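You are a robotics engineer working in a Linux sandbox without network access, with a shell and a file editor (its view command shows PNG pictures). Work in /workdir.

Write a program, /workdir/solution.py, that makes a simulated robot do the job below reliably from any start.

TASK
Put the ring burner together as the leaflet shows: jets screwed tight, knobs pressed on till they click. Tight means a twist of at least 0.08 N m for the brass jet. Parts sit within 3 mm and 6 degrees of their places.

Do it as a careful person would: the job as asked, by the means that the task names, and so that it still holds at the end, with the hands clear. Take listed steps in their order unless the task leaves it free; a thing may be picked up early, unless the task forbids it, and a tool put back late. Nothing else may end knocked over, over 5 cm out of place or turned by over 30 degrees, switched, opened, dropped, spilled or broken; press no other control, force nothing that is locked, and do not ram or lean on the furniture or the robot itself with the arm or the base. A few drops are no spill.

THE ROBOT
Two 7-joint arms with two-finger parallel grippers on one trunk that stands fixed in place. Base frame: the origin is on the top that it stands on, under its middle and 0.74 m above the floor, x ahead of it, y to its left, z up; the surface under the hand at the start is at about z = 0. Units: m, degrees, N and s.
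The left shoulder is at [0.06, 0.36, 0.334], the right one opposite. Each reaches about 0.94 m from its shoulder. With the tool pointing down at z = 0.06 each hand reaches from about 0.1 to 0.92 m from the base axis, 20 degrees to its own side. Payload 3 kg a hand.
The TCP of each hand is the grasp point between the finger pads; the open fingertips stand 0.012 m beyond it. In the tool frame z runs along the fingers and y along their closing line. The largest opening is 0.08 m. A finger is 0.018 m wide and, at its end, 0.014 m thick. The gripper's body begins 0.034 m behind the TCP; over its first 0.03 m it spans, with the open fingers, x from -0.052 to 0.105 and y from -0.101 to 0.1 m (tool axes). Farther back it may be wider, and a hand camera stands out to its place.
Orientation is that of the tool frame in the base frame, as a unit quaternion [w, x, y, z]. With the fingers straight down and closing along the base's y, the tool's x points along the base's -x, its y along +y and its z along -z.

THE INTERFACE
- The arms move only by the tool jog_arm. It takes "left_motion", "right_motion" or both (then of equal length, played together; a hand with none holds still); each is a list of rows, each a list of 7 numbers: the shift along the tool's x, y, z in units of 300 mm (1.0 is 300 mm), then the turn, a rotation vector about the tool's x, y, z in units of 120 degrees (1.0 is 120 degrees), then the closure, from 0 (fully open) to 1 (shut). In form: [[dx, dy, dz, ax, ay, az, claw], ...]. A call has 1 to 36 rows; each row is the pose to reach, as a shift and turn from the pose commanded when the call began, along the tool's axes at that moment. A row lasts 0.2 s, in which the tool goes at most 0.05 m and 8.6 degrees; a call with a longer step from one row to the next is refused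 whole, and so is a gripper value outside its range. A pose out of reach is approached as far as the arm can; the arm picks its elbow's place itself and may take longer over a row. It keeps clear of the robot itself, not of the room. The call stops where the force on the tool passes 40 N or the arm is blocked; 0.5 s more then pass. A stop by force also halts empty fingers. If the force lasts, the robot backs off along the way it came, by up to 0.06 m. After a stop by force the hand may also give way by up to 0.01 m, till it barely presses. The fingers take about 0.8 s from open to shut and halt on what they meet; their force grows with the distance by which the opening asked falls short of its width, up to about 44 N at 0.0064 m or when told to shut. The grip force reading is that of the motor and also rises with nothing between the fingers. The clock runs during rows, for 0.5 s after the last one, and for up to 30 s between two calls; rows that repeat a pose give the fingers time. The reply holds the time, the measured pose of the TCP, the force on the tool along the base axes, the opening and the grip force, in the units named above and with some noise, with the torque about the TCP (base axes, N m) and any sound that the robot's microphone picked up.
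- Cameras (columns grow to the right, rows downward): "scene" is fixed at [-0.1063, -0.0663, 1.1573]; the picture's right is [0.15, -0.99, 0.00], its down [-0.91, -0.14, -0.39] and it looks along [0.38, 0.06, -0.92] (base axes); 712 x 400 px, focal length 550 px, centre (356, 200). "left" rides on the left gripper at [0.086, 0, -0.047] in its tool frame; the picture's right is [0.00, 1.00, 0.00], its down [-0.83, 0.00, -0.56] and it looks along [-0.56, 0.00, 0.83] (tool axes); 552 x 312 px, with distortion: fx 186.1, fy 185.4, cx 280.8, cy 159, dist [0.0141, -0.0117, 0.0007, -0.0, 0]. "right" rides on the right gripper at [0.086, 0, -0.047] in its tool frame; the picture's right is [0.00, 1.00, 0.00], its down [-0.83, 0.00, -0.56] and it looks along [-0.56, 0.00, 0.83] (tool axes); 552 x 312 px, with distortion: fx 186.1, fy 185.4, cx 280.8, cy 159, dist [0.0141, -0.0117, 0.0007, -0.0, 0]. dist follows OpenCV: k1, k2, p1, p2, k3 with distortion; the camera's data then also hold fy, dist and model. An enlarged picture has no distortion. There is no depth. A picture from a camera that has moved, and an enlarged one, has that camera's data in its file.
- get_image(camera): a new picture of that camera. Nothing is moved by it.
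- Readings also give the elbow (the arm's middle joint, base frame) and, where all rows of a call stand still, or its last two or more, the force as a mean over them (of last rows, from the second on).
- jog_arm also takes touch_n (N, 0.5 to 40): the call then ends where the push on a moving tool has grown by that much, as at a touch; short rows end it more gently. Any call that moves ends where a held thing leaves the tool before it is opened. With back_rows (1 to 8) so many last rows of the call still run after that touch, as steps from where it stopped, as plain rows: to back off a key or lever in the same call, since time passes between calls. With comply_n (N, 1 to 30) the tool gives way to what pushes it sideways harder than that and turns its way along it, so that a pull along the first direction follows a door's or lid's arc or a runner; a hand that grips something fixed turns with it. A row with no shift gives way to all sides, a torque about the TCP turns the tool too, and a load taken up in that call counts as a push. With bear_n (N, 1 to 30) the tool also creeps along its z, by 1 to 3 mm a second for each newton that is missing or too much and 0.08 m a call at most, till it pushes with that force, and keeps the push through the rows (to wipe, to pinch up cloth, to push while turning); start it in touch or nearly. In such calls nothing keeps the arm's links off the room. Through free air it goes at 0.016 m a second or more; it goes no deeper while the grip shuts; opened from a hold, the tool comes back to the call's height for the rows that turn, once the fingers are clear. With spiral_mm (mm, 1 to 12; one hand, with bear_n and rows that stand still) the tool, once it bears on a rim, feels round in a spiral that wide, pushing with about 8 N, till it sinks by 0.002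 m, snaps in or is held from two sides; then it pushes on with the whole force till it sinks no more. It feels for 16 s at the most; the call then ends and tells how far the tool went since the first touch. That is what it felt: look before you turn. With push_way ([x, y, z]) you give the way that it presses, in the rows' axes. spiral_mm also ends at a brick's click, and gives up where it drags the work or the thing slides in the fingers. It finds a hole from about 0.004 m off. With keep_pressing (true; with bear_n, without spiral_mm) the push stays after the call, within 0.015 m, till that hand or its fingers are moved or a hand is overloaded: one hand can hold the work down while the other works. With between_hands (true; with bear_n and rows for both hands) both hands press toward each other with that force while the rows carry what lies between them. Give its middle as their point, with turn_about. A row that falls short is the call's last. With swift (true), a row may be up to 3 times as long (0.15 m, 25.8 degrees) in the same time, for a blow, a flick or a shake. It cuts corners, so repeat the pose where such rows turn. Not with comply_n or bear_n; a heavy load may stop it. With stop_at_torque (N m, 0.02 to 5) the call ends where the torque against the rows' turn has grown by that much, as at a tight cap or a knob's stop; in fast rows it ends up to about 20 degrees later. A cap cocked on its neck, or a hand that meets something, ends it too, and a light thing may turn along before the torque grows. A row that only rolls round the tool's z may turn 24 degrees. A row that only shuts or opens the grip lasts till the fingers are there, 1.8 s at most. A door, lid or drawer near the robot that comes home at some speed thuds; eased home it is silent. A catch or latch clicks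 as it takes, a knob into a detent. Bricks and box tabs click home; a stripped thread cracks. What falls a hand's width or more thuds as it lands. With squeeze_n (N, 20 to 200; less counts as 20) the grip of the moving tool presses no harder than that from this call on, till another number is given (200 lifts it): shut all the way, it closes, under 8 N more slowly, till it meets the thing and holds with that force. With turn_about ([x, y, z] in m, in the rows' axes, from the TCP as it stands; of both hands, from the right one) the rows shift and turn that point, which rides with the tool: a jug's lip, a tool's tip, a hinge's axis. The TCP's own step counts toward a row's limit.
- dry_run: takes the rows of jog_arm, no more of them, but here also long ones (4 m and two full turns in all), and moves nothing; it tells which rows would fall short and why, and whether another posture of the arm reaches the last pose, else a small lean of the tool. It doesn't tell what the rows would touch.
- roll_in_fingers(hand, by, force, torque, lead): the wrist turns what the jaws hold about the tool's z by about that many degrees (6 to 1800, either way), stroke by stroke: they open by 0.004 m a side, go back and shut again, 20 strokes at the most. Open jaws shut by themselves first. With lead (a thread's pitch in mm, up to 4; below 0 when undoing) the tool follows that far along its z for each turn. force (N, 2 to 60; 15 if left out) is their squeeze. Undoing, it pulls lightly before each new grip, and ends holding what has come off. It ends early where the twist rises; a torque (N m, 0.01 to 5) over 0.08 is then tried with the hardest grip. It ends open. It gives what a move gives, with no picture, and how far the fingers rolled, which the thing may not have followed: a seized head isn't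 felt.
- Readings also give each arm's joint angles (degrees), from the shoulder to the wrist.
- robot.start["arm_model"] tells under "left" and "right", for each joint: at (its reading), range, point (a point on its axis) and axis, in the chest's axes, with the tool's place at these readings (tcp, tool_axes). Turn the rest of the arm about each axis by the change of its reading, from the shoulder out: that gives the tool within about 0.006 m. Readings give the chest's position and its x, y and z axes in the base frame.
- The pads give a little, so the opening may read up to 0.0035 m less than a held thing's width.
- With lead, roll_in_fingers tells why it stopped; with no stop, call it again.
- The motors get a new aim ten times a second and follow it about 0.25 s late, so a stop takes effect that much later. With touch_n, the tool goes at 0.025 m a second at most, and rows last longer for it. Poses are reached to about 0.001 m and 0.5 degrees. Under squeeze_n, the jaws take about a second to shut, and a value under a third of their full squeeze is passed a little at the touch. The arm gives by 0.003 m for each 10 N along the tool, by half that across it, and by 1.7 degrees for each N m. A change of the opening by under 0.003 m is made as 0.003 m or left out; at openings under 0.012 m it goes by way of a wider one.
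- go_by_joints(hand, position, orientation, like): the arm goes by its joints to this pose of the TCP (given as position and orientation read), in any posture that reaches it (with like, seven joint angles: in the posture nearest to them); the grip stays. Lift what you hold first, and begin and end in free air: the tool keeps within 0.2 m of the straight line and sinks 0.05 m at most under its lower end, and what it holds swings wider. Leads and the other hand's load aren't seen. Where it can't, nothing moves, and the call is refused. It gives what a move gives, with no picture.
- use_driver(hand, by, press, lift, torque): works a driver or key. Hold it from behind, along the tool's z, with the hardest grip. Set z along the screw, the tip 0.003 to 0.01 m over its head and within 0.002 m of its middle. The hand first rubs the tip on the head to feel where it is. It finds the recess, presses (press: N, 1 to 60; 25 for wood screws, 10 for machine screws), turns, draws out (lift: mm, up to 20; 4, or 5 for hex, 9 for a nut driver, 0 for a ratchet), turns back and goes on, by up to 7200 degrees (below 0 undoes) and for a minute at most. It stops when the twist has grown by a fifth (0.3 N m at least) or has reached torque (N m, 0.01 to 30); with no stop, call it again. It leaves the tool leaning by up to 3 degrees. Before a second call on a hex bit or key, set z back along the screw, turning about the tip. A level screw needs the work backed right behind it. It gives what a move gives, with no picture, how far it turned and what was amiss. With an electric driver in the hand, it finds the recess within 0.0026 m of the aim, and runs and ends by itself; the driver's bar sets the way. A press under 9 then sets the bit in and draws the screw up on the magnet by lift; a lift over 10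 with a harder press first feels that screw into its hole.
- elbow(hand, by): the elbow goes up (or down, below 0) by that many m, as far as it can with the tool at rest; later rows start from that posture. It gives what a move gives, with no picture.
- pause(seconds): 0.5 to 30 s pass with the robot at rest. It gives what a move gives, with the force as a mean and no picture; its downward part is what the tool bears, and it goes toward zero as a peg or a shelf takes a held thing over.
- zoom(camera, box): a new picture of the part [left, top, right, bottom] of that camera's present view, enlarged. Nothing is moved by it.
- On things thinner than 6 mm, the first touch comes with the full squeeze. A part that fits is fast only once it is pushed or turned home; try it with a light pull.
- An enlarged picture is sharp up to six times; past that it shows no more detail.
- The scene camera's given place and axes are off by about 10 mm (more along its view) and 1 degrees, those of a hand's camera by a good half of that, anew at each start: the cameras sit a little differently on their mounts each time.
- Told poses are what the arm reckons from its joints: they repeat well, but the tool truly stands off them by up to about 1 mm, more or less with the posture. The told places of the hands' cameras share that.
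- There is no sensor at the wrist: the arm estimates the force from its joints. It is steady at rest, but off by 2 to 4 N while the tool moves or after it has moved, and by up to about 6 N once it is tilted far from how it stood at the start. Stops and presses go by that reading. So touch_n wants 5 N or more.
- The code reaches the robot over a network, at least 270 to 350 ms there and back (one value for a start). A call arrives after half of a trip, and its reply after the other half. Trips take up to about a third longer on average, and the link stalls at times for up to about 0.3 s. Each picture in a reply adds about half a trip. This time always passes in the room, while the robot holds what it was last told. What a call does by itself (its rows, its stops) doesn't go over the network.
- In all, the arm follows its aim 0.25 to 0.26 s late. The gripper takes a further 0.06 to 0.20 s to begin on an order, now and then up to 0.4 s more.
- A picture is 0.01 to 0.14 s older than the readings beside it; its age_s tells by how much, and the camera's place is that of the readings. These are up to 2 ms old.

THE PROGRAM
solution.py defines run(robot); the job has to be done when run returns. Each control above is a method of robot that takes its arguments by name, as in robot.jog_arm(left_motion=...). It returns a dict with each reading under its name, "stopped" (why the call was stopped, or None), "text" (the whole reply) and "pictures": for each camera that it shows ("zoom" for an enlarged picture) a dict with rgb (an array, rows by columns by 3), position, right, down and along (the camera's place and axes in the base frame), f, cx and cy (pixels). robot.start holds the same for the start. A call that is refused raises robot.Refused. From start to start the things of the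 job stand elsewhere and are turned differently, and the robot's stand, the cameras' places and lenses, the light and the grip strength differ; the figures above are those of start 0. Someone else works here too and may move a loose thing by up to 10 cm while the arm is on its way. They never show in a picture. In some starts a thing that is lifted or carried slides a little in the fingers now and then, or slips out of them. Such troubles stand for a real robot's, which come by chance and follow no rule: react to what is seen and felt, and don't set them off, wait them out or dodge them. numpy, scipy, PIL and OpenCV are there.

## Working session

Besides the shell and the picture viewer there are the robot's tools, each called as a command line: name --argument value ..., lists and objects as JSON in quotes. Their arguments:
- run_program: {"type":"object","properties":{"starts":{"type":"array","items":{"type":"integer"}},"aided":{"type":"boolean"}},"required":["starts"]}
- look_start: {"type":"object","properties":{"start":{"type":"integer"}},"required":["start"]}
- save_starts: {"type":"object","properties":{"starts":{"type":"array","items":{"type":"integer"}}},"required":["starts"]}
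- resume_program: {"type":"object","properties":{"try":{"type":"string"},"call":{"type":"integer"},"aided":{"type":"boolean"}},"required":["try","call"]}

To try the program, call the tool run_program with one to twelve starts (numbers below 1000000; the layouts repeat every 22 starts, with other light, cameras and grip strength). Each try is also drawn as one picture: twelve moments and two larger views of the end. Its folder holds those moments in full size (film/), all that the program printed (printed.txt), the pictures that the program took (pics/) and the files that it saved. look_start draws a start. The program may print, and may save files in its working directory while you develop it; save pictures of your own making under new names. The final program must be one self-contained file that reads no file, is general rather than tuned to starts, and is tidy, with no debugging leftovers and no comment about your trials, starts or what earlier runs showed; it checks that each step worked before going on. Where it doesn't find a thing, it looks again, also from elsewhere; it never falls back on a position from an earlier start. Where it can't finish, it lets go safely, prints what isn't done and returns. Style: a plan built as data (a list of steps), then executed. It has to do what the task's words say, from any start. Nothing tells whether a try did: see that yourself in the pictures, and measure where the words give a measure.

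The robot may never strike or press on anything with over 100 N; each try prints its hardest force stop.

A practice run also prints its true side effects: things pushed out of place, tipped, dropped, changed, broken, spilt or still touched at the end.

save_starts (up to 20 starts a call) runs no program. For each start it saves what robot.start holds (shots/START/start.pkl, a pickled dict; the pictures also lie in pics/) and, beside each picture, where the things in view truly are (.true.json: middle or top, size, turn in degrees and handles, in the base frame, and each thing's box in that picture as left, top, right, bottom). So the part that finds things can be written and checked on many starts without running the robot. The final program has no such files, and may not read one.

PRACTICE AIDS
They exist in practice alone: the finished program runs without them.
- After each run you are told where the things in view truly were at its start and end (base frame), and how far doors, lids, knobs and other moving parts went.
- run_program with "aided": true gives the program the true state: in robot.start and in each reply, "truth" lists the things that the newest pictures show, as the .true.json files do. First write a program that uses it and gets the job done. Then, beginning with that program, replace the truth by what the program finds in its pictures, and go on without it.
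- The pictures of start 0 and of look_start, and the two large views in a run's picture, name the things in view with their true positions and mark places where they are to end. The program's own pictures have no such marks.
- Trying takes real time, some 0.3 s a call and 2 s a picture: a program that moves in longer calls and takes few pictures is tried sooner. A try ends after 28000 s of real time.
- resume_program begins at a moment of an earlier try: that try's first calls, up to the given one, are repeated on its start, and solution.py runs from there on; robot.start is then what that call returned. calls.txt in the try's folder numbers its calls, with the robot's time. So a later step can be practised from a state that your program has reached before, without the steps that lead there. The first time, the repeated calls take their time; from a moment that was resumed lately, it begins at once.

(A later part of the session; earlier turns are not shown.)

```bash
cd /workdir; cat src/h_moves.py src/j_plan.py
```

```text
# ---------------------------------------------------------------- choosing grips and ways

HOVER = 55 * MM
# Places on the table, in the board's axes.
TABLE = np.stack(np.meshgrid(np.arange(-0.34, 0.33, CELL), np.arange(-0.7, 0.71, CELL), 0), -1).reshape(-1, 3)
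UPRIGHT, LYING = 0, 90
# The room in mm that the fingers and the rest of the hand need. Less is asked of a move the further it has come.
Margins = namedtuple("Margins", "fingers palm")
PICK_PLANNED, PICK_SEEN = Margins(0.7, 3), Margins(0, 1.5)
SEAT_PLANNED, SEAT_HELD, SEAT_SEEN = Margins(-1.2, 4.5), Margins(-1.8, 2.5), Margins(-2.5, 1.5)
# What a move costs more each time that it went wrong or that the arm fell short in it, and when it is given up.
WENT_WRONG, FELL_SHORT, GIVEN_UP = 6, 25, 45
# The tool comes to the hover pose in the posture q and goes on to the final pose with its fingers at the gap.
# The part, so wide between the pads, has the pose held_at in the tool's frame.
Move = namedtuple("Move", "cost arm q hover final gap width held_at")


def eased(margins, by):
    return Margins(margins.fingers - by / 2, margins.palm - by)


def nudged(move, final):
    """The move with a slightly different final pose, or None where that is far from its own."""
    if close(final, move.final, 8, 6):
        return move._replace(final=final, hover=shifted(final, move.hover[:3, 3] - move.final[:3, 3]))
    return None


def varied(options, count):
    """So many of the first moves, leaving out those that are much like an earlier one."""
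    given = []
    for move in options:
        if not any(move.arm is other.arm and np.abs(move.q - other.q).max() < 0.6 for other in given):
            given.append(move)
            yield move
            if len(given) == count:
                return


def grip_poses(grip):
    """Tool poses in a part's frame, the same once the closing fingers have turned the part into line, and their costs."""
    found = []
    for tip, lean, degrees, aside, skew in itertools.product(*grip[1:6]):
        height, lined_up = tip + 6 * abs(np.cos(np.radians(lean))) + 9 * abs(np.sin(np.radians(lean))), 90 * round(skew / 90)
        T = mm(R=turn(Z, degrees)) @ mm(*aside, height, turn(Y, 180 + lean)) @ mm(z=-6)
        found.append((T @ mm(R=turn(Z, skew)), T @ mm(R=turn(Z, lined_up)),
                      abs(lean) / 15 + 1.5 * grip.tips.index(tip) + abs(skew - lined_up) / 5))
    return map(np.array, zip(*found))


def hand_costs(poses, gap, bodies, own=(), margins=PICK_PLANNED):
    """What it costs that the hand comes near things at these poses; infinite where it touches them or its own part."""
    fingers, costs = finger_points(gap), np.zeros(len(poses))
    tips = fingers[:, 2] > 7 * MM
    for points, needed, ample in [(fingers[tips], margins.fingers, 0.7), (PALM.skin(10 * MM), margins.palm, 15),
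                                  (fingers[~tips], margins.fingers, 5)]:
        for chunk in np.array_split(np.flatnonzero(np.isfinite(costs)), len(poses) // 200 + 1):
            if len(chunk):
                placed = apply(poses[chunk], points)
                room = np.minimum(clearance(placed, bodies), placed[..., 2].min(1)) / MM
                free = np.minimum(room, clearance(placed, own) / MM) > needed
                costs[chunk] += np.where(free, 3 * np.maximum(1 - room / ample, 0), np.inf)
    return costs


def hover_poses(finals, backs, gap, bodies, margins):
    """For each final pose the first of the poses so far back from which the hand gets there, and which have one."""
    palm, fingers = PALM.skin(10 * MM), finger_points(gap)
    needed = np.repeat((margins.palm, margins.fingers), (len(palm), len(fingers))) * MM - 0.5 * MM
    hovers, found = finals.copy(), np.zeros(len(finals), bool)
    for back in backs:
        free = ~found
        for share in 1, 0.33, 0.67, 0.5, 0.83, 0.17:
            hands = apply(shifted(finals, share * back)[free], np.vstack([palm, fingers]))
            free[free] = clearance(hands, bodies, needed) > 0
        hovers[free], found = shifted(finals, back)[free], found | free
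    return hovers, found


def moves(room, arms, finals, ways_in, costs, gap, width, holds):
    """Moves to the cheaper final poses from the hover poses that ways_in gives for them, the best first."""
    order = np.argsort(costs)[:min(720, np.isfinite(costs).sum())]
    holds, found = np.broadcast_to(holds, finals.shape), {arm: [] for arm in arms}
    for first in range(0, len(order), 72):
        wanting = [arm for arm in arms if len(found[arm]) < 6]
        if not wanting:
            break
        hovers, free = ways_in(finals[order[first:first + 72]])
        hovers, chosen = hovers[free], order[first:first + 72][free]
        for arm in wanting if free.any() else ():
            q, strains = room.postures(arm, finals[chosen])
            q, good = room.follow(arm, q, hovers)
            places = hovers[:, :3, 3]
            rises, outward = np.maximum(TRAVEL_HEIGHT - places[:, 2:], 0), unit((places - arm.links.shoulder) * (1, 1, 0))
            good &= np.isfinite(strains) & np.any(
                [room.follow(arm, q, shifted(hovers, rises * (Z + lean * outward)))[1] for lean in (0, 0.7)], axis=0)
            for index, hover, posture, strain in zip(chosen[good], hovers[good], q[good], strains[good]):
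                way, blame = np.abs(posture - arm.q).max(), room.blame(arm, finals[index])
                cost = costs[index] + strain + min(2.0, 3 * way) + 0.15 * way + blame
                if blame < GIVEN_UP:
                    found[arm].append(Move(cost, arm, posture, hover, finals[index], gap, width, holds[index]))
    return sorted(itertools.chain(*found.values()), key=lambda move: move.cost)


def from_above(height, gap, bodies, margins):
    return lambda finals: hover_poses(finals, [height * MM * Z], gap, bodies, margins)


def slightness(kind, holds):
    """What it costs that the pads reach only a little over the line along which a round part is widest."""
    if not kind.spine:
        return 0.0
    x, _, z = np.moveaxis(apply(holds, np.outer(kind.spine, Z) * MM), -1, 0) / MM
    depth = np.minimum(9 - np.abs(x), 12 - z).max(1)
    return np.where(depth > 2.5, 1.5 * np.maximum(5 - depth, 0), np.inf)


def picks(room, kind, T, grip, bodies, price=lambda held_at: 0.0):
    """Moves that bring the open fingers round a part at T; the price of a hold says how well it serves later."""
    poses, lined_up, costs = grip_poses(grip)
    margins = eased(PICK_PLANNED, room.daring)
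    centred = T @ poses
    possible = (centred[:, 2, 2] < -0.3) & (np.abs(centred[:, 2, 1]) < (0.45 if abs(T[2, 2]) > 0.7 else 0.15))
    possible &= angle(T[:3, 2], Z) <= grip.steepest
    costs = costs[possible] + 4 * np.abs(centred[possible, 2, 1])
    lifts = np.array([0, 1.5, 3, 4.5][:2 if T[2, 2] > 0.99 else 4])
    centred, lined_up = (np.vstack([shifted(T @ column[possible], lift * MM * Z) for lift in lifts])
                         for column in (poses, lined_up))
    holds = np.linalg.inv(lined_up) @ T
    costs = (costs + lifts[:, None]).ravel() + slightness(kind, holds)
    costs[np.isfinite(costs)] += [price(held_at) for held_at in holds[np.isfinite(costs)]]
    centred, holds, costs = (column[np.isfinite(costs)] for column in (centred, holds, costs))
    for rank, (margin, sweep) in enumerate(grip.openings if len(costs) else ()):
        finals, gap = centred @ mm(y=sweep), (grip.width + 2 * (margin + abs(sweep))) * MM
        total = costs + 2 * rank + hand_costs(finals, gap, bodies, [(kind.shape, T)], margins)
        live = np.isfinite(total)
        total[live] += np.where(room.allows(finals[live]), 0, np.inf)
        if sweep and (live := np.isfinite(total)).any():
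            climb = headroom(kind.shape, finals[live] @ holds[live], bodies) - headroom(kind.shape, T, bodies)
            total[live] += np.where(np.abs(climb) > MM, np.inf,
                                    hand_costs(finals[live], grip.width * MM, bodies, margins=margins))

        def ways_in(finals):
            backs = deque([-finals[:, :3, 2], Z, unit(Z * 2 + finals[:, :3, 2] * (1, 1, 0))])
            backs.rotate(-len(room.shunned))
            return hover_poses(finals, [HOVER * back for back in backs], gap, bodies + [(kind.shape, T)], margins)

        yield from moves(room, room.arms, finals, ways_in, total, gap, grip.width * MM, holds)


def seating_costs(kind, finals, gap, bodies, margins):
    return hand_costs(shifted(finals, kind.stop * MM * Z), gap, bodies, margins=margins)


def seatings(room, arm, kind, held_at, width, seat, bodies, margins=SEAT_PLANNED):
    """Moves that put a held part on its seat."""
    if angle(held_at[:3, 2], -Z) > max(abs(lean) for grip in kind.grips for lean in grip.leans) + 5:
        return []
    finals = np.array([seat @ mm(R=turn(Z, degrees)) @ inverse(held_at) for degrees in kind.turns])
    gap = width + kind.slack * MM
    return moves(room, [arm], finals, from_above(kind.entry + 22, gap, bodies, margins),
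                 seating_costs(kind, finals, gap, bodies, margins), gap, width, held_at)


def righting(kind, held_at, aim):
    """The tool's tilt that sets a held part down nearest to the aimed tilt, and how far it stays off it."""
    hand = np.vstack([finger_corners(0), PALM.creases[0]])
    tilts = np.arange(-70, 71)
    ups = np.c_[np.sin(np.radians(tilts)), np.zeros(len(tilts)), -np.cos(np.radians(tilts))]
    needed = np.where(hand[:, 2] > 0, 0.8 * MM, 6 * MM)
    drops = (ups @ apply(held_at, kind.shape.creases[0][::5]).T).min(1) - (ups @ hand.T - needed).min(1)
    misses = np.abs(np.degrees(np.arccos(np.clip(ups @ held_at[:3, 2], -1, 1))) - aim)
    misses = np.where(drops > 0, 200 + 10 * drops / MM, misses)
    best = np.argmin(misses + np.abs(tilts) / 10)
    return tilts[best], misses[best]


def free_spots(room, shape, near, bodies):
    """Level places on the board or the table with room around them, spread out, the nearest first."""
    places = apply(room.board, TABLE[np.abs(TABLE[:, 1]) < 0.61])[:, :2]
    spots = floors(places[(places[:, 0] > 0.17) & (places[:, 0] < 0.51) & (np.abs(places[:, 1]) < 0.66)], bodies)
    spots = spots[spots[:, 2] < BOARD_TOP + 2 * MM]
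    ring = circle(shape.radius + 10 * MM, 0, 10 * MM)[0]
    under = clearance((spots[:, None] + ring - 2 * MM * Z)[..., None, :], [(BOARD, room.board)]) < 0
    level = under.all(1) | (spots[:, 2] < 2 * MM) & ~under.any(1)
    around = np.vstack([circle(radius * shape.radius, z * MM, 10 * MM)[0] for z in (15, 60) for radius in (0.1, 0.5, 1)])
    others = [body for body in bodies if body[0] is not BOARD]
    chosen = []
    for spot in sorted(spots[level & (clearance(spots[:, None] + around, others) > 22 * MM)],
                       key=lambda spot: np.linalg.norm(spot - near)):
        if len(chosen) < 14 and all(np.linalg.norm(spot - other) > 35 * MM + 5 * MM * len(chosen) for other in chosen):
            chosen.append(spot)
    return chosen


def set_downs(room, arm, kind, held_at, width, tilt, spot, bodies):
    """Moves that put a held part down on the spot, with the tool at that tilt."""
    finals = np.array([resting(kind.shape, pointing_down(yaw, tilt) @ held_at[:3, :3], spot) @ inverse(held_at)
                       for yaw in range(0, 360, 20)])
    gap = width + 12 * MM
    finals = shifted(finals, max(spot[2] + MM - apply(finals[0], finger_points(gap))[:, 2].min(), 0) * Z)
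    return moves(room, [arm], finals, from_above(30, gap, bodies, PICK_PLANNED), hand_costs(finals, gap, bodies),
                 gap, width, held_at)


def come_to_rest(kind, T, aim):
    """The pose that a part takes when it is let go at T, close to the aimed tilt."""
    R = swing(T[:3, 2], Z if aim == UPRIGHT else T[:3, 2] * (1, 1, 0)) @ T[:3, :3]
    ground = np.r_[apply(T, kind.shape.middle)[:2], apply(T, kind.shape.creases[0])[:, 2].min()]
    return turned_right(kind, resting(kind.shape, R, ground), [], [])


class Planner:
    """Chooses how a part gets to its seat: straight from where it lies, or by way of setting it down anew."""

    def __init__(self, room, kind, seat, bodies):
        self.room, self.kind, self.seat, self.bodies = room, kind, seat, bodies + room.barred
        self.seating_costs, self.onward_costs = {}, {}

    def can_come(self, move):
        """Whether the empty hand gets to the move."""
        return Passage(self.room, move.arm, self.bodies, move.gap).route(Room.parked(move.arm), move.q) is not None

    def can_carry(self, q, move):
        """Whether the loaded hand gets from the posture q to the move."""
        passage = Passage(self.room, move.arm, self.bodies, move.width, self.kind, move.held_at)
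        return passage.route(passage.raised(q), move.q) is not None

    def seating(self, arm, q, held_at, width, margins=SEAT_PLANNED):
        """The best move that takes the held part from the posture q to its seat, or None."""
        options = seatings(self.room, arm, self.kind, held_at, width, self.seat, self.bodies, margins)
        return next((move for move in options[:2] + options[2::3][:3] if self.can_carry(q, move)), None)

    def seating_cost(self, move):
        axes = move.held_at[:3, 2:].round(3).ravel(), move.held_at[:3, 0].round(1) * (self.kind.turns != ALL_ROUND)
        key = (move.arm, *np.concatenate(axes))
        if key not in self.seating_costs:
            options = seatings(self.room, move.arm, self.kind, move.held_at, move.width, self.seat, self.bodies)
            self.seating_costs[key] = options[0].cost if options else np.inf
        return self.seating_costs[key]

    def direct(self, T):
        """The best move that takes the part at T in a hold in which it can be seated, or None."""
        best = None
        for rank, grip in enumerate(self.kind.grips):
            bound = best.cost - 1 if best else np.inf
            if bound < 6 + 3 * rank:
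                break
            options = [move._replace(cost=move.cost + 2 * rank + self.seating_cost(move) / 2)
                       for move in itertools.islice(picks(self.room, self.kind, T, grip, self.bodies), 40)]
            options = sorted((move for move in options if move.cost < bound), key=lambda move: move.cost)
            best = next((move for move in varied(options, 4)
                         if self.can_come(move) and self.seating(move.arm, move.q, move.held_at, move.width)), best)
        return best

    def righting_picks(self, T, aim):
        """Moves that take the part at T in a hold in which it can be set down at the aimed tilt."""

        def price(held_at):
            miss = righting(self.kind, held_at, aim)[1] / self.kind.regrips[aim].play
            return 5 * miss if miss < 0.85 else np.inf

        for grip in self.kind.regrips[aim].grips:
            yield from varied(picks(self.room, self.kind, T, grip, self.bodies, price), 4)

    @cached_property
    def spots(self):
        return free_spots(self.room, self.kind.shape, self.seat[:3, 3], self.bodies)

    def onward_cost(self, move, aim):
        """What it costs to take the part on from where the move sets it down at the aimed tilt."""
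        T = come_to_rest(self.kind, move.final @ move.held_at, aim)
        key = tuple(T[:3, 2:].round(2).ravel())
        if key not in self.onward_costs:
            onward = self.direct(T) if aim == UPRIGHT else self.indirect(T, [UPRIGHT])
            self.onward_costs[key] = onward.cost if onward else np.inf
        return self.onward_costs[key]

    def put_down(self, arm, q, held_at, width, aim, anyhow=False, content=np.inf):
        """The best move from the posture q that sets the part down at the aimed tilt in a handy place, or anyhow.

        The search ends at the first place from which taking the part on costs less than content."""
        tilt, miss = righting(self.kind, held_at, aim)
        if miss >= self.kind.regrips[aim].play and not anyhow:
            return None
        options = [move._replace(cost=move.cost + 0.2 * rank + 2 * choice) for rank, spot in enumerate(self.spots)
                   for choice, move in enumerate(varied(
                       set_downs(self.room, arm, self.kind, held_at, width, tilt, spot, self.bodies), 2))]
        priced = ((0 if anyhow else self.onward_cost(move, aim), move) for move in sorted(options, key=lambda move: move.cost))
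        found = []
        for onward, move in itertools.islice((pair for pair in priced if np.isfinite(pair[0])), 6):
            if self.can_carry(q, move):
                found.append(move._replace(cost=move.cost + onward))
                if onward < content:
                    break
        return min(found, key=lambda move: move.cost, default=None)

    def parking(self, arm, anyhow):
        """The best move that sets the arm's part down, upright if its hold allows that, and the aimed tilt."""
        aims = [aim for aim, regrip in self.kind.regrips.items() if righting(self.kind, arm.held_at, aim)[1] < regrip.play]
        for aim, forced in [(aim, False) for aim in aims[:1]] + anyhow * [(min(aims, default=UPRIGHT), True)]:
            if move := self.put_down(arm, arm.q, arm.held_at, arm.held_width, aim, forced, 16 if aim == UPRIGHT else 28):
                return move, aim
        return None, None

    def indirect(self, T, aims=(UPRIGHT, LYING)):
        """The best move that takes the part at T so that it can be set down in a handier way, or None."""
        for aim in filter(self.kind.regrips.get, aims if T[2, 2] < 0.85 else [UPRIGHT]):
            for move in self.righting_picks(T, aim):
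                if self.can_come(move) and self.put_down(move.arm, move.q, move.held_at, move.width, aim):
                    return move._replace(cost=move.cost + 10 + aim)
        return None

    def can_take(self, T):
        return bool(self.direct(T) or self.indirect(T))
# ---------------------------------------------------------------- the plan (lengths in mm, angles in degrees)

ALL_ROUND = tuple(range(0, 360, 15))
ANY_LEAN = [lean for lean in range(-175, 181, 5) if abs(lean) <= 120 or lean % 15 == 0]
# A family of grips: the width between the pads, how far over the part's foot the fingertips may end, how far the tool
# may lean off the part's axis, the turns about that axis at which it may come, how far off the axis, its own turns,
# its openings (the room that an open finger leaves, and how far the closing fingers sweep the part along), and how
# far the part may be tilted.
Grip = namedtuple("Grip", "width tips leans approaches asides skews openings steepest",
                  defaults=((0,), ALL_ROUND, ((0, 0),), (0,), ((5, 0), (2.5, 0)), 180))
# A way of setting a part down: how many degrees off the aimed tilt it may be let go, and the grips that take it for that.
Regrip = namedtuple("Regrip", "play grips")


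def leaning(width, tips, approaches=ALL_ROUND):
    return tuple(Grip(width, tips, leans, approaches) for leans in ((0,), (-15, 15), (-30, 30)))


@dataclass(frozen=True, eq=False)
class Kind:
    name: str
    shape: Shape
    colour: str
    grips: tuple                        # those in which it can be seated, the better ones first
    regrips: dict                       # the ways of setting it down, by their tilts
    entry: float                        # the height over its seat at which it begins to meet its mates
    turns: tuple = ALL_ROUND            # the turns about its axis at which it sits right
    stop: float = 0                     # the height over its seat below which the hand can't follow it
    slack: float = 7                    # how far the fingers open to let it go there
    sway: float = ANY_SWAY              # how far it may tilt on the way
    spine: tuple = ()                   # the heights at which a round part has its full width
    reversible: bool = False
    bulky: bool = False
    attitudes: tuple = round_attitudes(90)
    odd_attitudes: tuple = propped((62, 76, 112, 128, 144, 160), 24, 8)


def small(name, shape, colour, grips, waist, **others):
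    """A kind of round part that fits between the fingers and may lie any way; they must hold it within its waist."""
    usual, length = grips[0], 2 * shape.middle[2] / MM
    sweep = (FULL_GAP / MM - usual.width) / 2 - 2.5
    leaned = usual._replace(leans=ANY_LEAN)
    swept = leaned._replace(openings=[(2.5, share * sweep) for share in (-0.5, 0.5, -1, 1)])
    shallow = Grip(usual.width, [tip for tip in max(usual.tips) + np.arange(-6, 7, 3) if tip > 0],
                   range(-40, 41, 5), asides=[(x, 0) for x in range(-6, 7, 3)],
                   openings=[(2.5, share * sweep) for share in (0, -0.5, 0.5, -1, 1)], steepest=50)
    skewed = Grip(usual.width, (*usual.tips, min(usual.tips) - 6, max(usual.tips) + 6), (-90, 90),
                  skews=(-45, -30, -15, 15, 30, 45), openings=((9, 0),))
    endwise = Grip(length, (length / 2 - 9,), (-90, 90), skews=(75, 90, 105), openings=((7, 0),))
    regrips = {UPRIGHT: Regrip(26, (leaned, shallow, swept)), LYING: Regrip(26, (leaned, skewed, endwise, swept))}
    return Kind(name, shape, colour, grips, regrips, spine=tuple(range(waist[0], waist[1] + 1)), **others)


def ring(name, shape, colour, **others):
    """A kind of large, heavy ring, which is taken across its band and kept level."""
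    grips = (Grip(45, (5,), asides=((0, -68), (0, 68))),)
    return Kind(name, shape, colour, grips, {UPRIGHT: Regrip(26, grips)}, slack=3.5, sway=8, bulky=True,
                attitudes=RING_ATTITUDES, odd_attitudes=propped(range(12, 37, 6), 20, 4), **others)


SUPPORT_GRIPS = (*leaning(10, (66,), (180,)), Grip(10, (66,), (0, -15, 15), (0,)),
                 Grip(10, (74,), (35, 45), (180,), ((25, 0), (35, 0))))
BY_FACES = Grip(10, (66, 45, 20), ANY_LEAN, (0, 180))
BY_EDGES = Grip(21, (42, 30), (-65, -55, -45, 45, 55, 65), (90, 270), ((-4, 0), (4, 0)))
ACROSS_LEG = Grip(21, (45, 30, 10, 0), range(-135, 136, 15), (90, 270))
ACROSS_ARM = Grip(15, (75,), (-90, 90), (90,), ((0, 35), (0, 44)), (-90, 90))
ASKEW = ACROSS_LEG._replace(leans=(-90, 90), skews=(-40, -20, 20, 40), openings=((14, 0),))
SUPPORT_REGRIPS = {UPRIGHT: Regrip(3, (BY_FACES, BY_EDGES)), LYING: Regrip(26, (BY_FACES, ACROSS_LEG, ACROSS_ARM, ASKEW))}
KINDS = {kind.name: kind for kind in [
    ring("flame ring", FLAME_RING, "brass", entry=6, stop=2),
    small("flame cap", CAP, "brass", (Grip(56, (5.5,)),), (5, 14), entry=5, stop=1.5, slack=3),
    small("collar", COLLAR, "copper", leaning(43.6, (2, 7, 11)), (0, 18), entry=60, stop=17, reversible=True),
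    small("knob", KNOB, "red", leaning(33.5, (2, 5, 8)), (0, 12), entry=12),
    small("jet", JET, "brass", (Grip(17, (2,)),), (0, 18), entry=8.5),
    ring("burner ring", BURNER_RING, "grey", entry=7.5, turns=(0, 180)),
    small("tube", TUBE, "grey", leaning(36, (30, 18, 8)), (0, 55), entry=32, attitudes=round_attitudes(94.5)),
    small("cup", CUP, "grey", leaning(56, (2, 7, 10)), (0, 17), entry=7.5),
    Kind("pan support", SUPPORT, "black", SUPPORT_GRIPS, SUPPORT_REGRIPS, entry=27, turns=(0,),
         attitudes=SUPPORT_ATTITUDES, odd_attitudes=ODD_SUPPORT_ATTITUDES)]}

# A step fastens a part of a kind on its seat in the frame, where it rests on the parts of the steps named as mates.
Step = namedtuple("Step", "name kind seat mates fasten")


def build_plan():
    studs = dict(zip(("middle", "right", "left"), STUDS))
    rows = [(f"{side} jet", "jet", mm(*at, 28), (), Job.screw) for side, at in studs.items()]
    rows += [(f"{side} tube", "tube", mm(*at, 20), (), Job.set_in) for side, at in studs.items()]
    rows += [(f"{side} collar", "collar", mm(*at, 23), (f"{side} tube",), Job.slip_over) for side, at in studs.items()]
    rows += [("cup", "cup", mm(z=75.4), ("middle tube",), Job.set_in),
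             ("burner ring", "burner ring", mm(z=75.4), ("right tube", "left tube"), Job.set_in),
             ("flame ring", "flame ring", mm(z=87.4), ("burner ring",), Job.set_in),
             ("flame cap", "flame cap", mm(z=87.7), ("cup",), Job.set_in)]
    rows += [(f"pan support {number}", "pan support", at @ mm(z=35), (), Job.set_in)
             for number, at in enumerate(SOCKETS, 1)]
    rows += [(f"{side} knob", "knob", mm(*at, 36), (), Job.press) for side, at in zip(("right", "left"), STEMS)]
    return [Step(name, KINDS[kind], seat, mates, fasten) for name, kind, seat, mates, fasten in rows]


def run(robot):
    plan = build_plan()
    job = Job(robot, plan)
    try:
        for step in plan:
            job.carry_out(step)
    except Setback as setback:
        print(f"Stopped: {setback}.")
    job.withdraw()
    undone = [step.name for step in plan if step.name not in job.done]
    print(f"Not done: {', '.join(undone)}." if undone else "The burner is put together.")
```

```bash
cd /workdir; cat src/e_arm.py src/f_room.py src/b_shapes.py
```

```text
# ---------------------------------------------------------------- one arm

FULL_GAP, FINGER_STEP = 80 * MM, 3.2 * MM
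SIDEWAYS_GIVE = 0.15 * MM       # for each newton
PICTURE_SIZE, PICTURE_CENTRE, PICTURE_FOCUS = np.array([552, 312]), np.array([280.8, 159]), 186


class Setback(Exception):
    """A step did not come out as planned."""


class Shortfall(Setback):
    """A move ended short of its goal."""


class Cramp(Setback):
    """No grip has room enough."""


class Loss(Setback):
    """A part is nowhere to be seen."""


class Refusal(Shortfall):
    """The robot refused a call and did not move."""


def hindrance(reply):
    """What kept a move from its end, or None."""
    if reply["stopped"]:
        return reply["stopped"].split(" (the")[0]
    return "out of reach" if "out of reach" in reply["text"] else None


class Arm:
    """T is the tool's measured pose, aim its commanded one, and held_at a held part's pose in the tool's frame."""

    def __init__(self, robot, name):
        self.robot, self.name = robot, name
        self.links = Linkage(robot.start["arm_model"][name], robot.start["chest position"])
        self.mount = np.eye(4)
        self.held = self.held_at = self.held_width = None
        self.read(robot.start)
        self.closure = float(np.clip(1 - self.gap / FULL_GAP, 0, 1))

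    def read(self, reply):
        w, *xyz = reply[f"{self.name}_orientation"]
        self.T = self.aim = pose(reply[f"{self.name}_position"], Rotation.from_quat([*xyz, w]).as_matrix())
        self.q = np.radians(reply[f"{self.name}_joint angles"]) * self.links.signs
        self.gap = reply[f"{self.name}_finger_gap"]
        self.force = np.array(reply[f"{self.name}_contact_force"])

    def call(self, control, goal=None, **arguments):
        """Runs a control that should end at the goal, and watches over the held part."""
        gap = self.gap
        try:
            reply = getattr(self.robot, control)(**arguments)
        except self.robot.Refused as refusal:
            raise Refusal(f"{control} was refused: {refusal}") from None
        self.read(reply)
        if goal is not None and not hindrance(reply) and close(self.T, goal, 1.6, 1.2):
            self.aim = goal
        if self.held and (heard := reply["text"].partition("heard:")[2].split("\n")[0]):
            self.held.clicked = "snap" in heard or "click" in heard or (self.held.clicked and "pop" not in heard)
        if self.held and ("left the tool" in (reply["stopped"] or "") or self.gap < gap - 6 * MM):
            lost, self.held = self.held, None
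            raise Setback(f"the {lost.kind.name} slipped out of the fingers")
        return reply

    def require(self, goal, reply):
        if hindrance(reply) or not close(self.T, goal, 15, 8):
            raise Shortfall(f"the {self.name} arm did not arrive ({hindrance(reply) or 'it ended elsewhere'})")

    def motion(self, path):
        steps = [np.eye(4) if T is self.aim else inverse(self.aim) @ T for T in path]
        return {f"{self.name}_motion": [
            [*map(float, step[:3, 3] / 0.3), *map(float, np.degrees(spin_vector(step[:3, :3])) / 120), self.closure]
            for step in steps]}

    def jog(self, path, **options):
        return self.call("jog_arm", None if "bear_n" in options else path[-1], **self.motion(path), **options)

    def can_reach(self, goal):
        return "fall short" not in self.robot.dry_run(**self.motion(between(self.aim, goal)))["text"]

    def glide(self, goal, step=30 * MM, step_degrees=5.0, **options):
        """Moves along the straight way to the goal, easing in and out."""
        distance, degrees = apart(self.aim, goal)
        count = int(np.ceil(1.5 * max(distance / step, degrees / step_degrees, 0.1)))
        path = blend(self.aim, goal, (1 - np.cos(np.pi * np.arange(1, count + 1) / count)) / 2)
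        for first in range(0, count, 36):
            self.require(path[first:first + 36][-1], self.jog(path[first:first + 36], **options))

    def close_in(self, goal, step):
        """Glides to a goal near things; by feel with a part in the fingers, where it may have moved."""
        if self.held:
            self.glide(goal, 7 * MM, touch_n=12)
        else:
            self.glide(goal, step)

    def creep(self, goal, step=5 * MM):
        """Moves slowly to the goal and stops at a touch; tells whether it got there."""
        self.jog(between(self.aim, goal, step, 2)[:36], touch_n=10)
        return apart(self.T, goal)[0] < 3 * MM

    def trim(self, goal):
        """Makes up for what the tool is off the goal, as under a load."""
        for _ in range(2):
            if not close(self.T, goal, 0.9, 0.5):
                self.jog(blend(self.aim, goal @ inverse(self.T) @ self.aim, [0.8]))

    def bear(self, force, seconds, aside=0, **options):
        """Pushes down with that force for so long, with the aim shifted aside."""
        return self.jog([shifted(self.aim, aside)] * min(36, int(seconds / 0.2) + 1), bear_n=force,
                        push_way=(-Z @ self.aim[:3, :3]).tolist(), **options)

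    def swing(self, q, halvings=3):
        """Moves straight in the joints' space into the posture q, in legs that keep the tool near a straight line."""
        poses = self.links.tool(np.linspace(self.q, q, 9))
        goal, way = poses[-1], poses[:, :3, 3]
        bulge = np.linalg.norm(way - np.linspace(way[0], way[-1], 9), axis=1).max()
        if bulge < 0.17 and way[:, 2].min() > way[[0, -1], 2].min() - 0.035 or not halvings:
            *xyz, w = map(float, Rotation.from_matrix(goal[:3, :3]).as_quat())
            try:
                return self.require(goal, self.call(
                    "go_by_joints", goal, hand=self.name, position=goal[:3, 3].tolist(), orientation=[w, *xyz],
                    like=np.degrees(q * self.links.signs).tolist()))
            except Refusal:
                if not halvings:
                    return self.glide(goal)
        for stop in (self.q + q) / 2, q:
            self.swing(stop, halvings - 1)

    def set_gap(self, gap):
        self.closure = float(np.clip(1 - gap / FULL_GAP, 0, 1))
        self.jog([self.aim])

    def shut(self, width):
        """Shuts the fingers step by step on something so wide, so that they meet it gently."""
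        gaps = [*np.arange(self.gap - FINGER_STEP, max(width - 4 * MM, 12 * MM), -FINGER_STEP), 0]
        self.closure = 1.0
        self.call("jog_arm", self.aim, **{f"{self.name}_motion": [[0] * 6 + [float(1 - gap / FULL_GAP)] for gap in gaps]})

    def pixels(self, points, T=None):
        """Where the points lie in the hand camera's whole picture with the tool at T."""
        seen = apply(inverse((self.T if T is None else T) @ CAMERA @ self.mount), points)
        return PICTURE_CENTRE + PICTURE_FOCUS * seen[..., :2] / np.maximum(seen[..., 2:], 10 * MM)

    def look(self, points, border):
        """An enlarged picture that takes in the points and a border around them."""
        around = np.reshape(points, (-1, 1, 3)) + border * np.vstack([np.eye(3), -np.eye(3)])
        pixels = np.clip(self.pixels(around.reshape(-1, 3)), 0, PICTURE_SIZE)
        half = PICTURE_SIZE / 2 * max(1 / 6, *np.ptp(pixels, axis=0) / PICTURE_SIZE)
        middle = np.clip((pixels.min(0) + pixels.max(0)) / 2, half, PICTURE_SIZE - half)
        box = [int(round(edge)) for edge in (*middle - half, *middle + half)]
        return View(self.robot.zoom(camera=self.name, box=box)["pictures"]["zoom"], self)
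# ---------------------------------------------------------------- keeping clear

FAR = 40 * MM
TRAVEL_HEIGHT = 0.17
ANY_SWAY = 90
# The left arm's posture out of the way, with its shoulder turned to leave room in front, and an easy one.
PARKED, EASY = (-12, -16, 78, 128, 16, 56, 0), np.radians([0, 0, 0, 130, 0, 50, 0])
# Joint moves that leave a downward tool's orientation about as it is.
LEVEL_MOVES = np.array([(1, 0, 0, 0, 0, 0, 1), (0, 1, 0, -1, 0, 0, 0), (0, 0, 0, 1, 0, -1, 0)])
WALL = Shape([block(705, 900, -1500, 1500, 0, 1500), block(640, 900, 480, 1500, 70, 260)], step=100)
UNSEEN = Shape([Prism([[(520, 0), (680, 280), (800, 280), (800, 0)]], (-700, 700), ON_EDGE)], step=100)
POLE = Shape([block(-100, 92, -28, 28, 60, 128), Lathe([(0, 0), (48, 0), (48, 110), (42, 110), (42, 950), (0, 950)])],
             step=30)
FOOT = Shape([Prism([[(74, -40), (74, 40), (25, 97), (-20, 97), (-155, 75), (-155, -75), (-20, -97), (25, -97)]],
                    (0, 18)), Lathe([(0, 0), (70, 0), (58, 100), (56, 200), (0, 200)])], step=20)

# The robot keeps its arms out of this space around the pole, and its hands out of this one around each foot.
TRUNK = Shape([Lathe([(0, 0), (60, 0), (60, 950), (0, 950)])], step=30)
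BARRED = Shape([Lathe([(0, 0), (101, 0), (101, 150), (88, 175), (88, 200), (0, 200)])], step=20)


def clearance(points, bodies, radii=0.0):
    """The least distance, up to FAR, from each set of points or balls to the placed shapes."""
    sets = points.reshape(-1, *points.shape[-2:])
    radii, gaps = np.broadcast_to(radii, sets.shape[1]), np.full(len(sets), FAR)
    axes = np.ascontiguousarray(sets.transpose(2, 0, 1))
    low, high = axes.min(2), axes.max(2)
    for shape, T in bodies:
        middle = apply(T, shape.middle)[:, None]
        reach = (np.abs(T[:3, :3]) @ shape.half + radii.max() + FAR)[:, None]
        rows = np.flatnonzero(((low < middle + reach) & (high > middle - reach)).all(0))
        if len(rows):
            row, point = np.nonzero((np.abs(axes[:, rows] - middle[..., None]) < reach[..., None]).all(0))
            np.minimum.at(gaps, rows[row], shape.distance(apply(inverse(T), sets[rows[row], point])) - radii[point])
    return gaps.reshape(points.shape[:-2])


def finger_points(gap):
    return np.vstack([apply(T, FINGER.skin(3.5 * MM)) for T in finger_places(gap)])


def finger_corners(gap):
    return np.array(list(itertools.product((-9 * MM, 9 * MM), (-gap / 2, gap / 2), (12 * MM,))))


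@dataclass(eq=False)
class Thing:
    """A part; it has no pose while it is held or lost."""
    kind: object
    T: np.ndarray
    fitted: bool = False
    clicked: bool = False


class Room:
    """The two arms among everything that they must not hit.

    Shunned are the moves that went wrong; daring is by how many mm less room will do for a grip in a tight place."""

    def __init__(self, robot):
        self.arms = [Arm(robot, "left"), Arm(robot, "right")]
        self.fixtures = [(WALL, np.eye(4)), (POLE, np.eye(4))]
        self.fixtures += [(FOOT, pose(arm.links.shoulder * (1, 1, 0))) for arm in self.arms]
        self.barred = [(BARRED, T) for _, T in self.fixtures[2:]]
        self.board = self.frame = None
        self.holders, self.things = [], []
        self.shunned, self.daring = [], 0

    def other(self, arm):
        return self.arms[arm is self.arms[0]]

    def blame(self, arm, final):
        """How much speaks against a move of the arm to that pose, from like ones that went wrong."""
        return sum(weight for move, weight in self.shunned if move.arm is arm and close(move.final, final, 25, 20))

    def allows(self, poses):
        """Whether the robot lets a hand go to each of these poses; what juts out from the palm needs more room."""
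        palm = PALM.skin(10 * MM)
        return clearance(apply(poses, palm), self.barred, np.where(np.abs(palm[:, 0]) > 40 * MM, 7, 3) * MM) > 0

    def bodies(self, *left_out):
        if self.frame is None:
            return self.fixtures + [(UNSEEN, np.eye(4))]
        return (self.fixtures + [(LEAFLET, self.board), (BOARD, self.board)] + [(FRAME, self.frame)][FRAME in left_out:]
                + [(HOLDER, T) for T in self.holders]
                + [(thing.kind.shape, thing.T) for thing in self.things if thing.T is not None and thing not in left_out])

    @staticmethod
    def parked(arm):
        return np.radians(PARKED) * np.where(np.arange(7) % 2, 1, arm.links.side)

    def is_parked(self, arm):
        return close(arm.T, arm.links.tool(self.parked(arm)), 30, 15)

    def arm_clearance(self, arm, q, beside=None):
        """How far the links keep from the room, from each other and from the other arm in the posture beside."""
        balls = arm.links.balls(q)
        moving = BALL_LINK >= 1
        links = moving & ~HAND_BALLS
        other = self.other(arm)
        if beside is None:
            beside = other.q if self.is_parked(other) else self.parked(other)
        across = np.linalg.norm(balls[:, moving, None] - other.links.balls(beside), axis=-1)
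        across -= BALL_RADIUS[moving, None] + BALL_RADIUS + BALL_MARGIN
        return np.min([arm.links.own_clearance(balls), across.min((1, 2)),
                       clearance(balls[:, links], self.bodies() + [(TRUNK, np.eye(4))], BALL_RADIUS[links]),
                       (balls[:, links, 2] - BALL_RADIUS[links]).min(1) - 20 * MM], axis=0)

    def postures(self, arm, targets):
        """The easiest posture for each target and its cost, which is infinite where there is none."""
        q, reached = arm.links.postures(targets)
        play, stretch = arm.links.play(q), np.maximum(1.5 - q[..., 3], 0)
        twist = np.abs(q[..., [2, 4]]).sum(2) + 0.2 * np.abs(q[..., 6] - (arm.links.low[6] + arm.links.high[6]) / 2)
        ease = np.where(reached & (play > 4) & (stretch < 0.7), twist + 8 * stretch + 3 * np.maximum(1 - play / 20, 0), np.inf)
        ranks, costs = ease.argsort(1).argsort(1), np.full(ease.shape, np.inf)
        for first, last in (0, 1), (1, 5), (5, 24):
            tried = (ranks >= first) & (ranks < last) & (ease < costs.min(1, keepdims=True))
            if tried.any():
                room = self.arm_clearance(arm, q[tried])
                costs[tried] = np.where(room > 8 * MM, ease[tried] + 3 * (1 - room / FAR), np.inf)
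        return q[np.arange(len(q)), costs.argmin(1)], costs.min(1)

    def follow(self, arm, q, targets):
        """The postures near q that reach the targets, and which of them do so with room to spare."""
        q, reached = arm.links.follow(q, targets)
        return q, reached & (arm.links.play(q) > 4) & (self.arm_clearance(arm, q) > 8 * MM)

    def passage(self, arm):
        load = (arm.held.kind, arm.held_at) if arm.held else ()
        return Passage(self, arm, self.bodies() + self.barred, arm.gap, *load, beside=self.other(arm).q)

    def rise(self, arm):
        """Takes the hand up to travelling height, by feel where no way is known to be clear."""
        q = self.passage(arm).raised(arm.q)
        if q is None:
            arm.creep(shifted(arm.T, 60 * MM * Z))
        elif q is not arm.q:
            with suppress(Shortfall):
                arm.glide(arm.links.tool(q))

    def cross(self, arm, q):
        """Takes the raised arm over everything and down into the posture q."""
        passage = self.passage(arm)
        stops = passage.route(arm.q, q)
        if stops is None:
            legs = passage.route(arm.q, self.parked(arm)), passage.route(self.parked(arm), q)
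            if None in legs:
                raise Setback(f"the {arm.name} arm finds no clear way")
            stops = legs[0] + legs[1]
        for stop in stops:
            arm.swing(stop)
        if stops[-1] is not q:
            arm.close_in(arm.links.tool(q), 20 * MM)

    def travel(self, arm, q, gap=None):
        """Takes the arm to the posture q, with the other one out of the way; empty fingers go to the gap."""
        other = self.other(arm)
        if not self.is_parked(other):
            self.rise(other)
            self.cross(other, self.parked(other))
        regrip = gap is not None and abs(gap - arm.gap) > 2 * MM
        if np.abs(q - arm.q).max() < 0.35 and not regrip:
            if self.passage(arm).straight(arm.q, arm.links.tool(q)) is not None:
                return arm.close_in(arm.links.tool(q), 15 * MM)
        self.rise(arm)
        if regrip:
            arm.set_gap(gap)
        self.cross(arm, q)

    def station(self, arm, eye, points):
        """Brings the hand camera to the eye point, turned so that it sees the points past the fingers."""
        turns = [pointing_down(yaw, tilt) for yaw in range(0, 360, 15) for tilt in (-35, -25, -15, 0, 15, 30)]
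        poses = np.array([pose(eye - R @ CAMERA[:3, 3], R) for R in turns])
        spread = np.array([np.abs((arm.pixels(points, T) - (280, 120)) / (260, 120)).max() for T in poses])
        poses, spread = poses[np.argsort(spread)[:48]], np.sort(spread)[:48]
        q, costs = self.postures(arm, poses)
        costs += 6 * spread
        costs[clearance(apply(poses, self.passage(arm).points), self.bodies()) < 20 * MM] = np.inf
        if not np.isfinite(costs.min()):
            raise Setback(f"the {arm.name} camera can't get there")
        self.travel(arm, q[costs.argmin()], FULL_GAP)


class Passage:
    """Ways for one arm past the bodies, with its fingers at the gap and maybe a part of some kind between them."""

    def __init__(self, room, arm, bodies, gap, kind=None, held_at=None, beside=None):
        self.room, self.arm, self.links, self.bodies, self.beside = room, arm, arm.links, bodies, beside
        load = [apply(held_at, kind.shape.skin()[::2])] if kind else []
        self.points = np.vstack([PALM.skin(10 * MM), finger_points(gap)[::2], *load])
        self.sway = kind.sway if kind else ANY_SWAY

    def leeway(self, q, thin=1):
        """For each posture how far the links and the hand keep from things, and the hand from the table."""
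        hand = apply(self.links.tool(q), self.points[::thin])
        return np.c_[self.room.arm_clearance(self.arm, q, self.beside), clearance(hand, self.bodies),
                     hand[..., 2].min(1) - TRAVEL_HEIGHT + 45 * MM]

    def tilts(self, q):
        return np.degrees(np.arccos(np.clip(-self.links.tool(q)[:, 2, 2], -1, 1)))

    def straight(self, q, goal):
        """The posture in which a straight move from q to the goal ends, or None where that way isn't clear."""
        postures = self.links.trace(q, between(self.links.tool(q), goal, 15 * MM))
        if postures is None or self.links.play(postures).min() < min(2, self.links.play(q) - 2):
            return None
        leeway = self.leeway(postures)[:, :2]
        return postures[-1] if np.all(leeway > np.minimum(leeway[0], 8 * MM) - 3 * MM) else None

    def raised(self, q):
        """The posture at or near travelling height that a straight move from q leads to, or None."""
        T = self.links.tool(q)
        outward = unit((T[:3, 3] - self.links.shoulder) * (1, 1, 0))
        for less, lean in itertools.product((0, 40 * MM), (0, 0.3, -0.3, 0.7)):
            rise = TRAVEL_HEIGHT - less - apply(T, self.points)[:, 2].min()
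            end = q if rise < 5 * MM else self.straight(q, shifted(T, rise * (Z + lean * outward)))
            if end is not None:
                return end
        return None

    def route(self, start, end):
        """Postures to swing through from the posture start to over the posture end, or None."""
        end = self.raised(end)
        if start is None or end is None:
            return None
        ends = np.array([start, end])
        spare, steepest = self.leeway(ends, 3), self.tilts(ends).max() + self.sway

        def free(q):
            needed = (spare - 3 * MM + 15 * MM * np.abs(q[:, None] - ends).max(2, keepdims=True)).min(1)
            return ((self.leeway(q, 3) > np.minimum(needed, 20 * MM)).all(1) & (self.tilts(q) < steepest)
                    & (self.links.play(q) > 1))

        def linked(a, b):
            return bool(free(np.linspace(a, b, int(np.degrees(np.abs(b - a).max()) / 4) + 3)[1:-1]).all())

        return [end] if linked(start, end) else detour(start, end, free, linked, len(self.room.shunned))


def detour(start, end, free, linked, seed):
    """A short chain of linked postures from start (left out) to end, sought among free ones drawn by chance."""
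    chance, count = np.random.default_rng(seed), 500
    stops = start + (end - start) * (chance.uniform(-0.1, 1.1, (count, 1)) + chance.normal(0, 0.2, (count, 7))).clip(0, 1)
    stops[:, 1:6] += chance.uniform(-0.2, 1.2, (count, 1)).clip(0, 1) * (EASY - stops)[:, 1:6]
    stops += chance.normal(0, 0.2, (count, len(LEVEL_MOVES))) @ LEVEL_MOVES
    stops = np.vstack([start, end, stops[free(stops)][:150]])
    lengths = 0.5 + cdist(stops, stops)
    lengths[0, 1] = lengths[1, 0] = np.inf
    tried = set()
    while len(tried) < 400:
        before = dijkstra(lengths, indices=0, return_predecessors=True)[1]
        chain = [1]
        while chain[0] > 0:
            chain.insert(0, before[chain[0]])
        if chain[0] < 0:
            return None
        for a, b in sorted(zip(chain, chain[1:]), key=min):
            if (a, b) not in tried and not linked(stops[a], stops[b]):
                lengths[a, b] = lengths[b, a] = np.inf
                lengths[max(a, b)] *= 1.05
            tried.add((a, b))
            if np.isinf(lengths[a, b]):
                break
        else:
            return list(stops[chain[1:-1]]) + [end]
    return None
# ---------------------------------------------------------------- the parts (mm, standing on z = 0)

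BOARD_TOP = 10 * MM
STUDS = [(0, 0), (0, -68), (0, 68)]
STEMS = [(-143, -34), (-143, 34)]
SOCKETS = [mm(R=turn(Z, bearing)) @ mm(112.4) for bearing in (-135, 135, -45, 45)]
ON_EDGE = mm(R=turn(X, 90))


def lathe(*profile, step=1.5):
    return Shape([Lathe(profile)], step=step)


BOARD = Shape([block(-190, 150, -440, 440, -10, 0), block(-189, 149, -439, 439, -50, -1)], step=6)
LEAFLET = Shape([Prism([[(152, -10), (304, 253), (330, 253), (330, -10)]], (-213, 213), ON_EDGE)], step=30)
ABOVE_ITS_FOOT = mm(20, 0, 35)
FITTINGS = Shape(
    [Lathe([(0, 19.7), (11.9, 19.7), (11.9, 26.2), (10.5, 28), (3.8, 28), (3.8, 36.2), (0, 36.2)], mm(*at))
     for at in STUDS]
    + [Prism([polygon(11.1, 6)], (27.9, 36), mm(*at)) for at in STEMS]
    + [Lathe([(0, 36), (3.9, 36), (3.9, 47), (2.9, 48), (0, 48)], mm(*at)) for at in STEMS]
    + [Lathe([(0, 54.3), (4.2, 54.3), (4.2, 87), (0, 87)], mm(-143.5, 0, 20.3) @ ON_EDGE)])
FRAME = Shape(
    [Lathe([(0, 0), (115, 0), (115, 14), (127.4, 14), (127.4, 19.7), (0, 19.7)]),
     block(-164.1, -115.5, -54.3, 54.3, 0, 27.9), *FITTINGS.solids]
    + [Prism([rectangle(-15.3, 15.3, -9.3, 9.3), rectangle(-12.4, 12.4, -6.4, 6.4)], (19.7, 62), at)
       for at in SOCKETS])

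JET = lathe((4.5, 0), (8.35, 0), (8.35, 11.6), (8.35, 15.4), (3, 23.9), (0.7, 23.9), (0.7, 10), (4.5, 10), step=0.8)
TUBE = lathe((12.5, 0), (22, 0), (22, 3.2), (18, 3.2), (18, 54.4), (17, 55.4), (14, 55.4), (14, 61.5),
             (12.5, 62.6), (9.3, 62.6), (9.3, 40), (12.5, 36))
COLLAR = lathe((19, 0), (21.8, 0), (21.8, 18), (19, 18))
CUP = lathe((14.7, 0), (28, 0), (28, 17.3), (25, 17.3), (24.1, 16.3), (24.1, 7), (16.2, 7), (14.7, 5.3))
CAP = lathe((0, 0), (23, 0), (23, 5), (28.1, 5), (28.1, 12.6), (21.5, 17.6), (0, 18))
KNOB = lathe((4, 0), (16.6, 0), (16.6, 13.3), (15.4, 13.3), (15.4, 19.8), (0, 21.5), (0, 12), (4, 12))
BURNER_RING = Shape(
    [Lathe([(46.7, 0), (89.8, 0), (89.8, 18), (86.5, 18), (86.5, 8), (49.9, 8), (49.9, 18), (46.7, 18)])],
    [Lathe([(0, -9), (14.6, -9), (14.6, 0), (14.6, 8), (14.6, 19), (0, 19)], mm(0, y)) for y in (-68, 68)], step=3)
FLAME_RING = lathe((50.5, 0), (86, 0), (86, 6), (90, 6), (90, 10), (84, 15.8), (52, 15.8), (46, 10),
                   (46, 6), (50.5, 6), step=3)
SUPPORT = Shape([Prism([[(-10.5, 0), (10.5, 0), (10.5, 86.6), (5.8, 92), (-52, 92), (-52, 82.4), (-10.5, 72.7)]],
                       (-4.8, 4.8), ON_EDGE)])
HOLDER = Shape([Prism([rectangle(-15.5, 15.5, -9.5, 9.5), rectangle(-11.5, 11.5, -6, 6)], (0, 22))])

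# ---------------------------------------------------------------- the hand (mm, tool frame)

SIDEWAYS = mm(R=np.c_[Y, Z, X])
FINGER = Shape([Prism([[(0, 12), (13, 12), (15, 9), (15, -4), (26, -23), (26, -34), (0, -34)]], (-9, 9), SIDEWAYS)])
PALM = Shape([Prism([[(-20, -34), (20, -34), (32, -70), (32, -100), (-32, -100), (-32, -70)]], (-90, 90), ON_EDGE),
              *(Prism([[(-20, 90 * end), (20, 90 * end), (12, 102 * end), (-12, 102 * end)]], (-100, -34))
                for end in (1, -1)),
              Prism([[(-26, -41), (-45, -41), (-52, -48), (-52, -86), (-26, -86)]], (-21, 21), ON_EDGE),
              Prism([[(66, -60), (90, -46), (99, -52), (109, -67), (80, -91), (30, -100), (30, -86)]],
                    (-14, 14), ON_EDGE)], step=5)
CAMERA = mm(86, 0, -47, np.c_[Y, (-0.8269, 0, -0.5624), (-0.5624, 0, 0.8269)])


def finger_places(gap):
    return [pose(side * gap / 2 * Y, turn(Z, 90 - 90 * side)) for side in (1, -1)]
```

```bash
cd /workdir; for s in 137 138; do echo == $s; grep -n "needs another\|Stopped\|in place\|DROP\|drop" runs/029_start$s/log.txt | cut -c1-170 | tail -22; done; cat tmp/t76.py; cat tmp/t73.py; cat drops.py
```

```text
== 137
353: 291  825.4   DROPPED tube (394.0 -135.1 220.1) t176.7
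354: 291  825.4   ! test drop tube
355: 291  825.4  ! test drop tube
447: 434 1136.0  DROPPED tube (446.6 105.2 196.0) t163.9
448: 434 1136.0  ! test drop tube
== 138
330: 271  793.0  DROPPED tube (204.5 287.9 213.6) t165.1
331: 271  793.0  ! test drop tube
376: 328  901.3   DROPPED tube (378.4 -21.9 199.8) t175.7
377: 328  901.3   ! test drop tube
378: 328  901.3  ! test drop tube
exec(open('/workdir/vdev.py').read())
run,s,a,b=sys.argv[1],*map(int,sys.argv[2:6-1]); job,V=run_views(run,s,a,b); room=job.room
fitted=[t for t in room.things if t.fitted]
for th in fitted:
    st=min((st for st in job.plan.values() if st.kind is th.kind and st.name not in job.done),key=lambda st:np.linalg.norm(job.seat(st)[:3,3]-th.T[:3,3])); job.done[st.name]=th
rounds=iter([V[i:i+12] for i in range(0,len(V),12)]); job.sweep=lambda arm,eyes: next(rounds,[]); job.follow_frame=lambda v: False
_s=search
def search(kind,rests,*a):
    t=time.time(); r=_s(kind,rests,*a); print(kind.name,len(rests),len(a[1]),[((apply(T,kind.shape.middle)*1000).round().tolist(),round(angle(T[:3,2],Z))) for T in r],f'{time.time()-t:.0f}s',flush=True); return r
job.take_stock(); pickle.dump([(t.kind.name,t.T,t.fitted) for t in room.things],open(f'/workdir/tmp/things_{run}_{s}.pkl','wb'))
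if len(sys.argv)>5:
    for a in room.arms: a.q=Room.parked(a); a.T=a.aim=a.links.tool(a.q)
    step=job.plan[sys.argv[5]]; t=time.time(); m,th=job.choose(step); print(th.kind.name,m.arm.name,m.cost,m.final[:3,3],m.final[:3,2],m.gap,time.time()-t)
exec(open('/workdir/vdev.py').read())
run,s,a,b=sys.argv[1],*map(int,sys.argv[2:5]); P=np.array(eval(sys.argv[5])); r=float(sys.argv[6])
job,V=run_views(run,s,a,b); ims=[]
for v in V:
    if v.holds(P[None]).all():
        c=v.project(P).astype(int); h=int(r*v.scale(P)); im=cv2.copyMakeBorder(bright(v.rgb),h,h,h,h,cv2.BORDER_CONSTANT)[c[1]:c[1]+2*h,c[0]:c[0]+2*h]
        im=cv2.resize(im,(300,300),interpolation=cv2.INTER_CUBIC); cv2.putText(im,str(v.n),(4,14),0,0.5,(255,255,0)); ims.append(im)
print(len(ims)); dev.montage('/workdir/tmp/v.png',ims[:12],4)
RNG=np.random.default_rng(); D.carry=False; _lift=Job.lift; _swing=Arm.swing
def dropped(arm):
    kind=arm.held.kind; arm.held=None; arm.set_gap(0); log('DROPPED',kind.name,fT(arm.T)); raise Setback(f'test drop {kind.name}')
def lift(self,arm):
    r=RNG.random()/(0.2 if arm.held.kind.name=='jet' else 0.36); D.carry=0.78<r<1
    if r>0.78: return _lift(self,arm)
    arm.glide(shifted(arm.aim, 35 * MM * Z), 10 * MM); q=self.room.passage(arm).raised(arm.q)
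    if q is None: return self.room.rise(arm)
    m=arm.motion(blend(arm.aim,arm.links.tool(q),(1-np.cos(np.pi*np.arange(1,8)/7))/2)); rows=m[arm.name+'_motion']
    for row in rows[RNG.integers(0,6):]: row[6]=max(0,1-(arm.gap+4*MM)/FULL_GAP)
    arm.read(arm.robot.jog_arm(**m)); dropped(arm)
def swing_(arm,q,halvings=3):
    if D.carry and arm.held:
        D.carry=False; _swing(arm,arm.q+(q-arm.q)*RNG.uniform(0.15,1)); held,arm.held=arm.held,None; arm.set_gap(arm.gap+4*MM); arm.held=held; dropped(arm)
    return _swing(arm,q,halvings)
Job.lift=lift; Arm.swing=swing_
```

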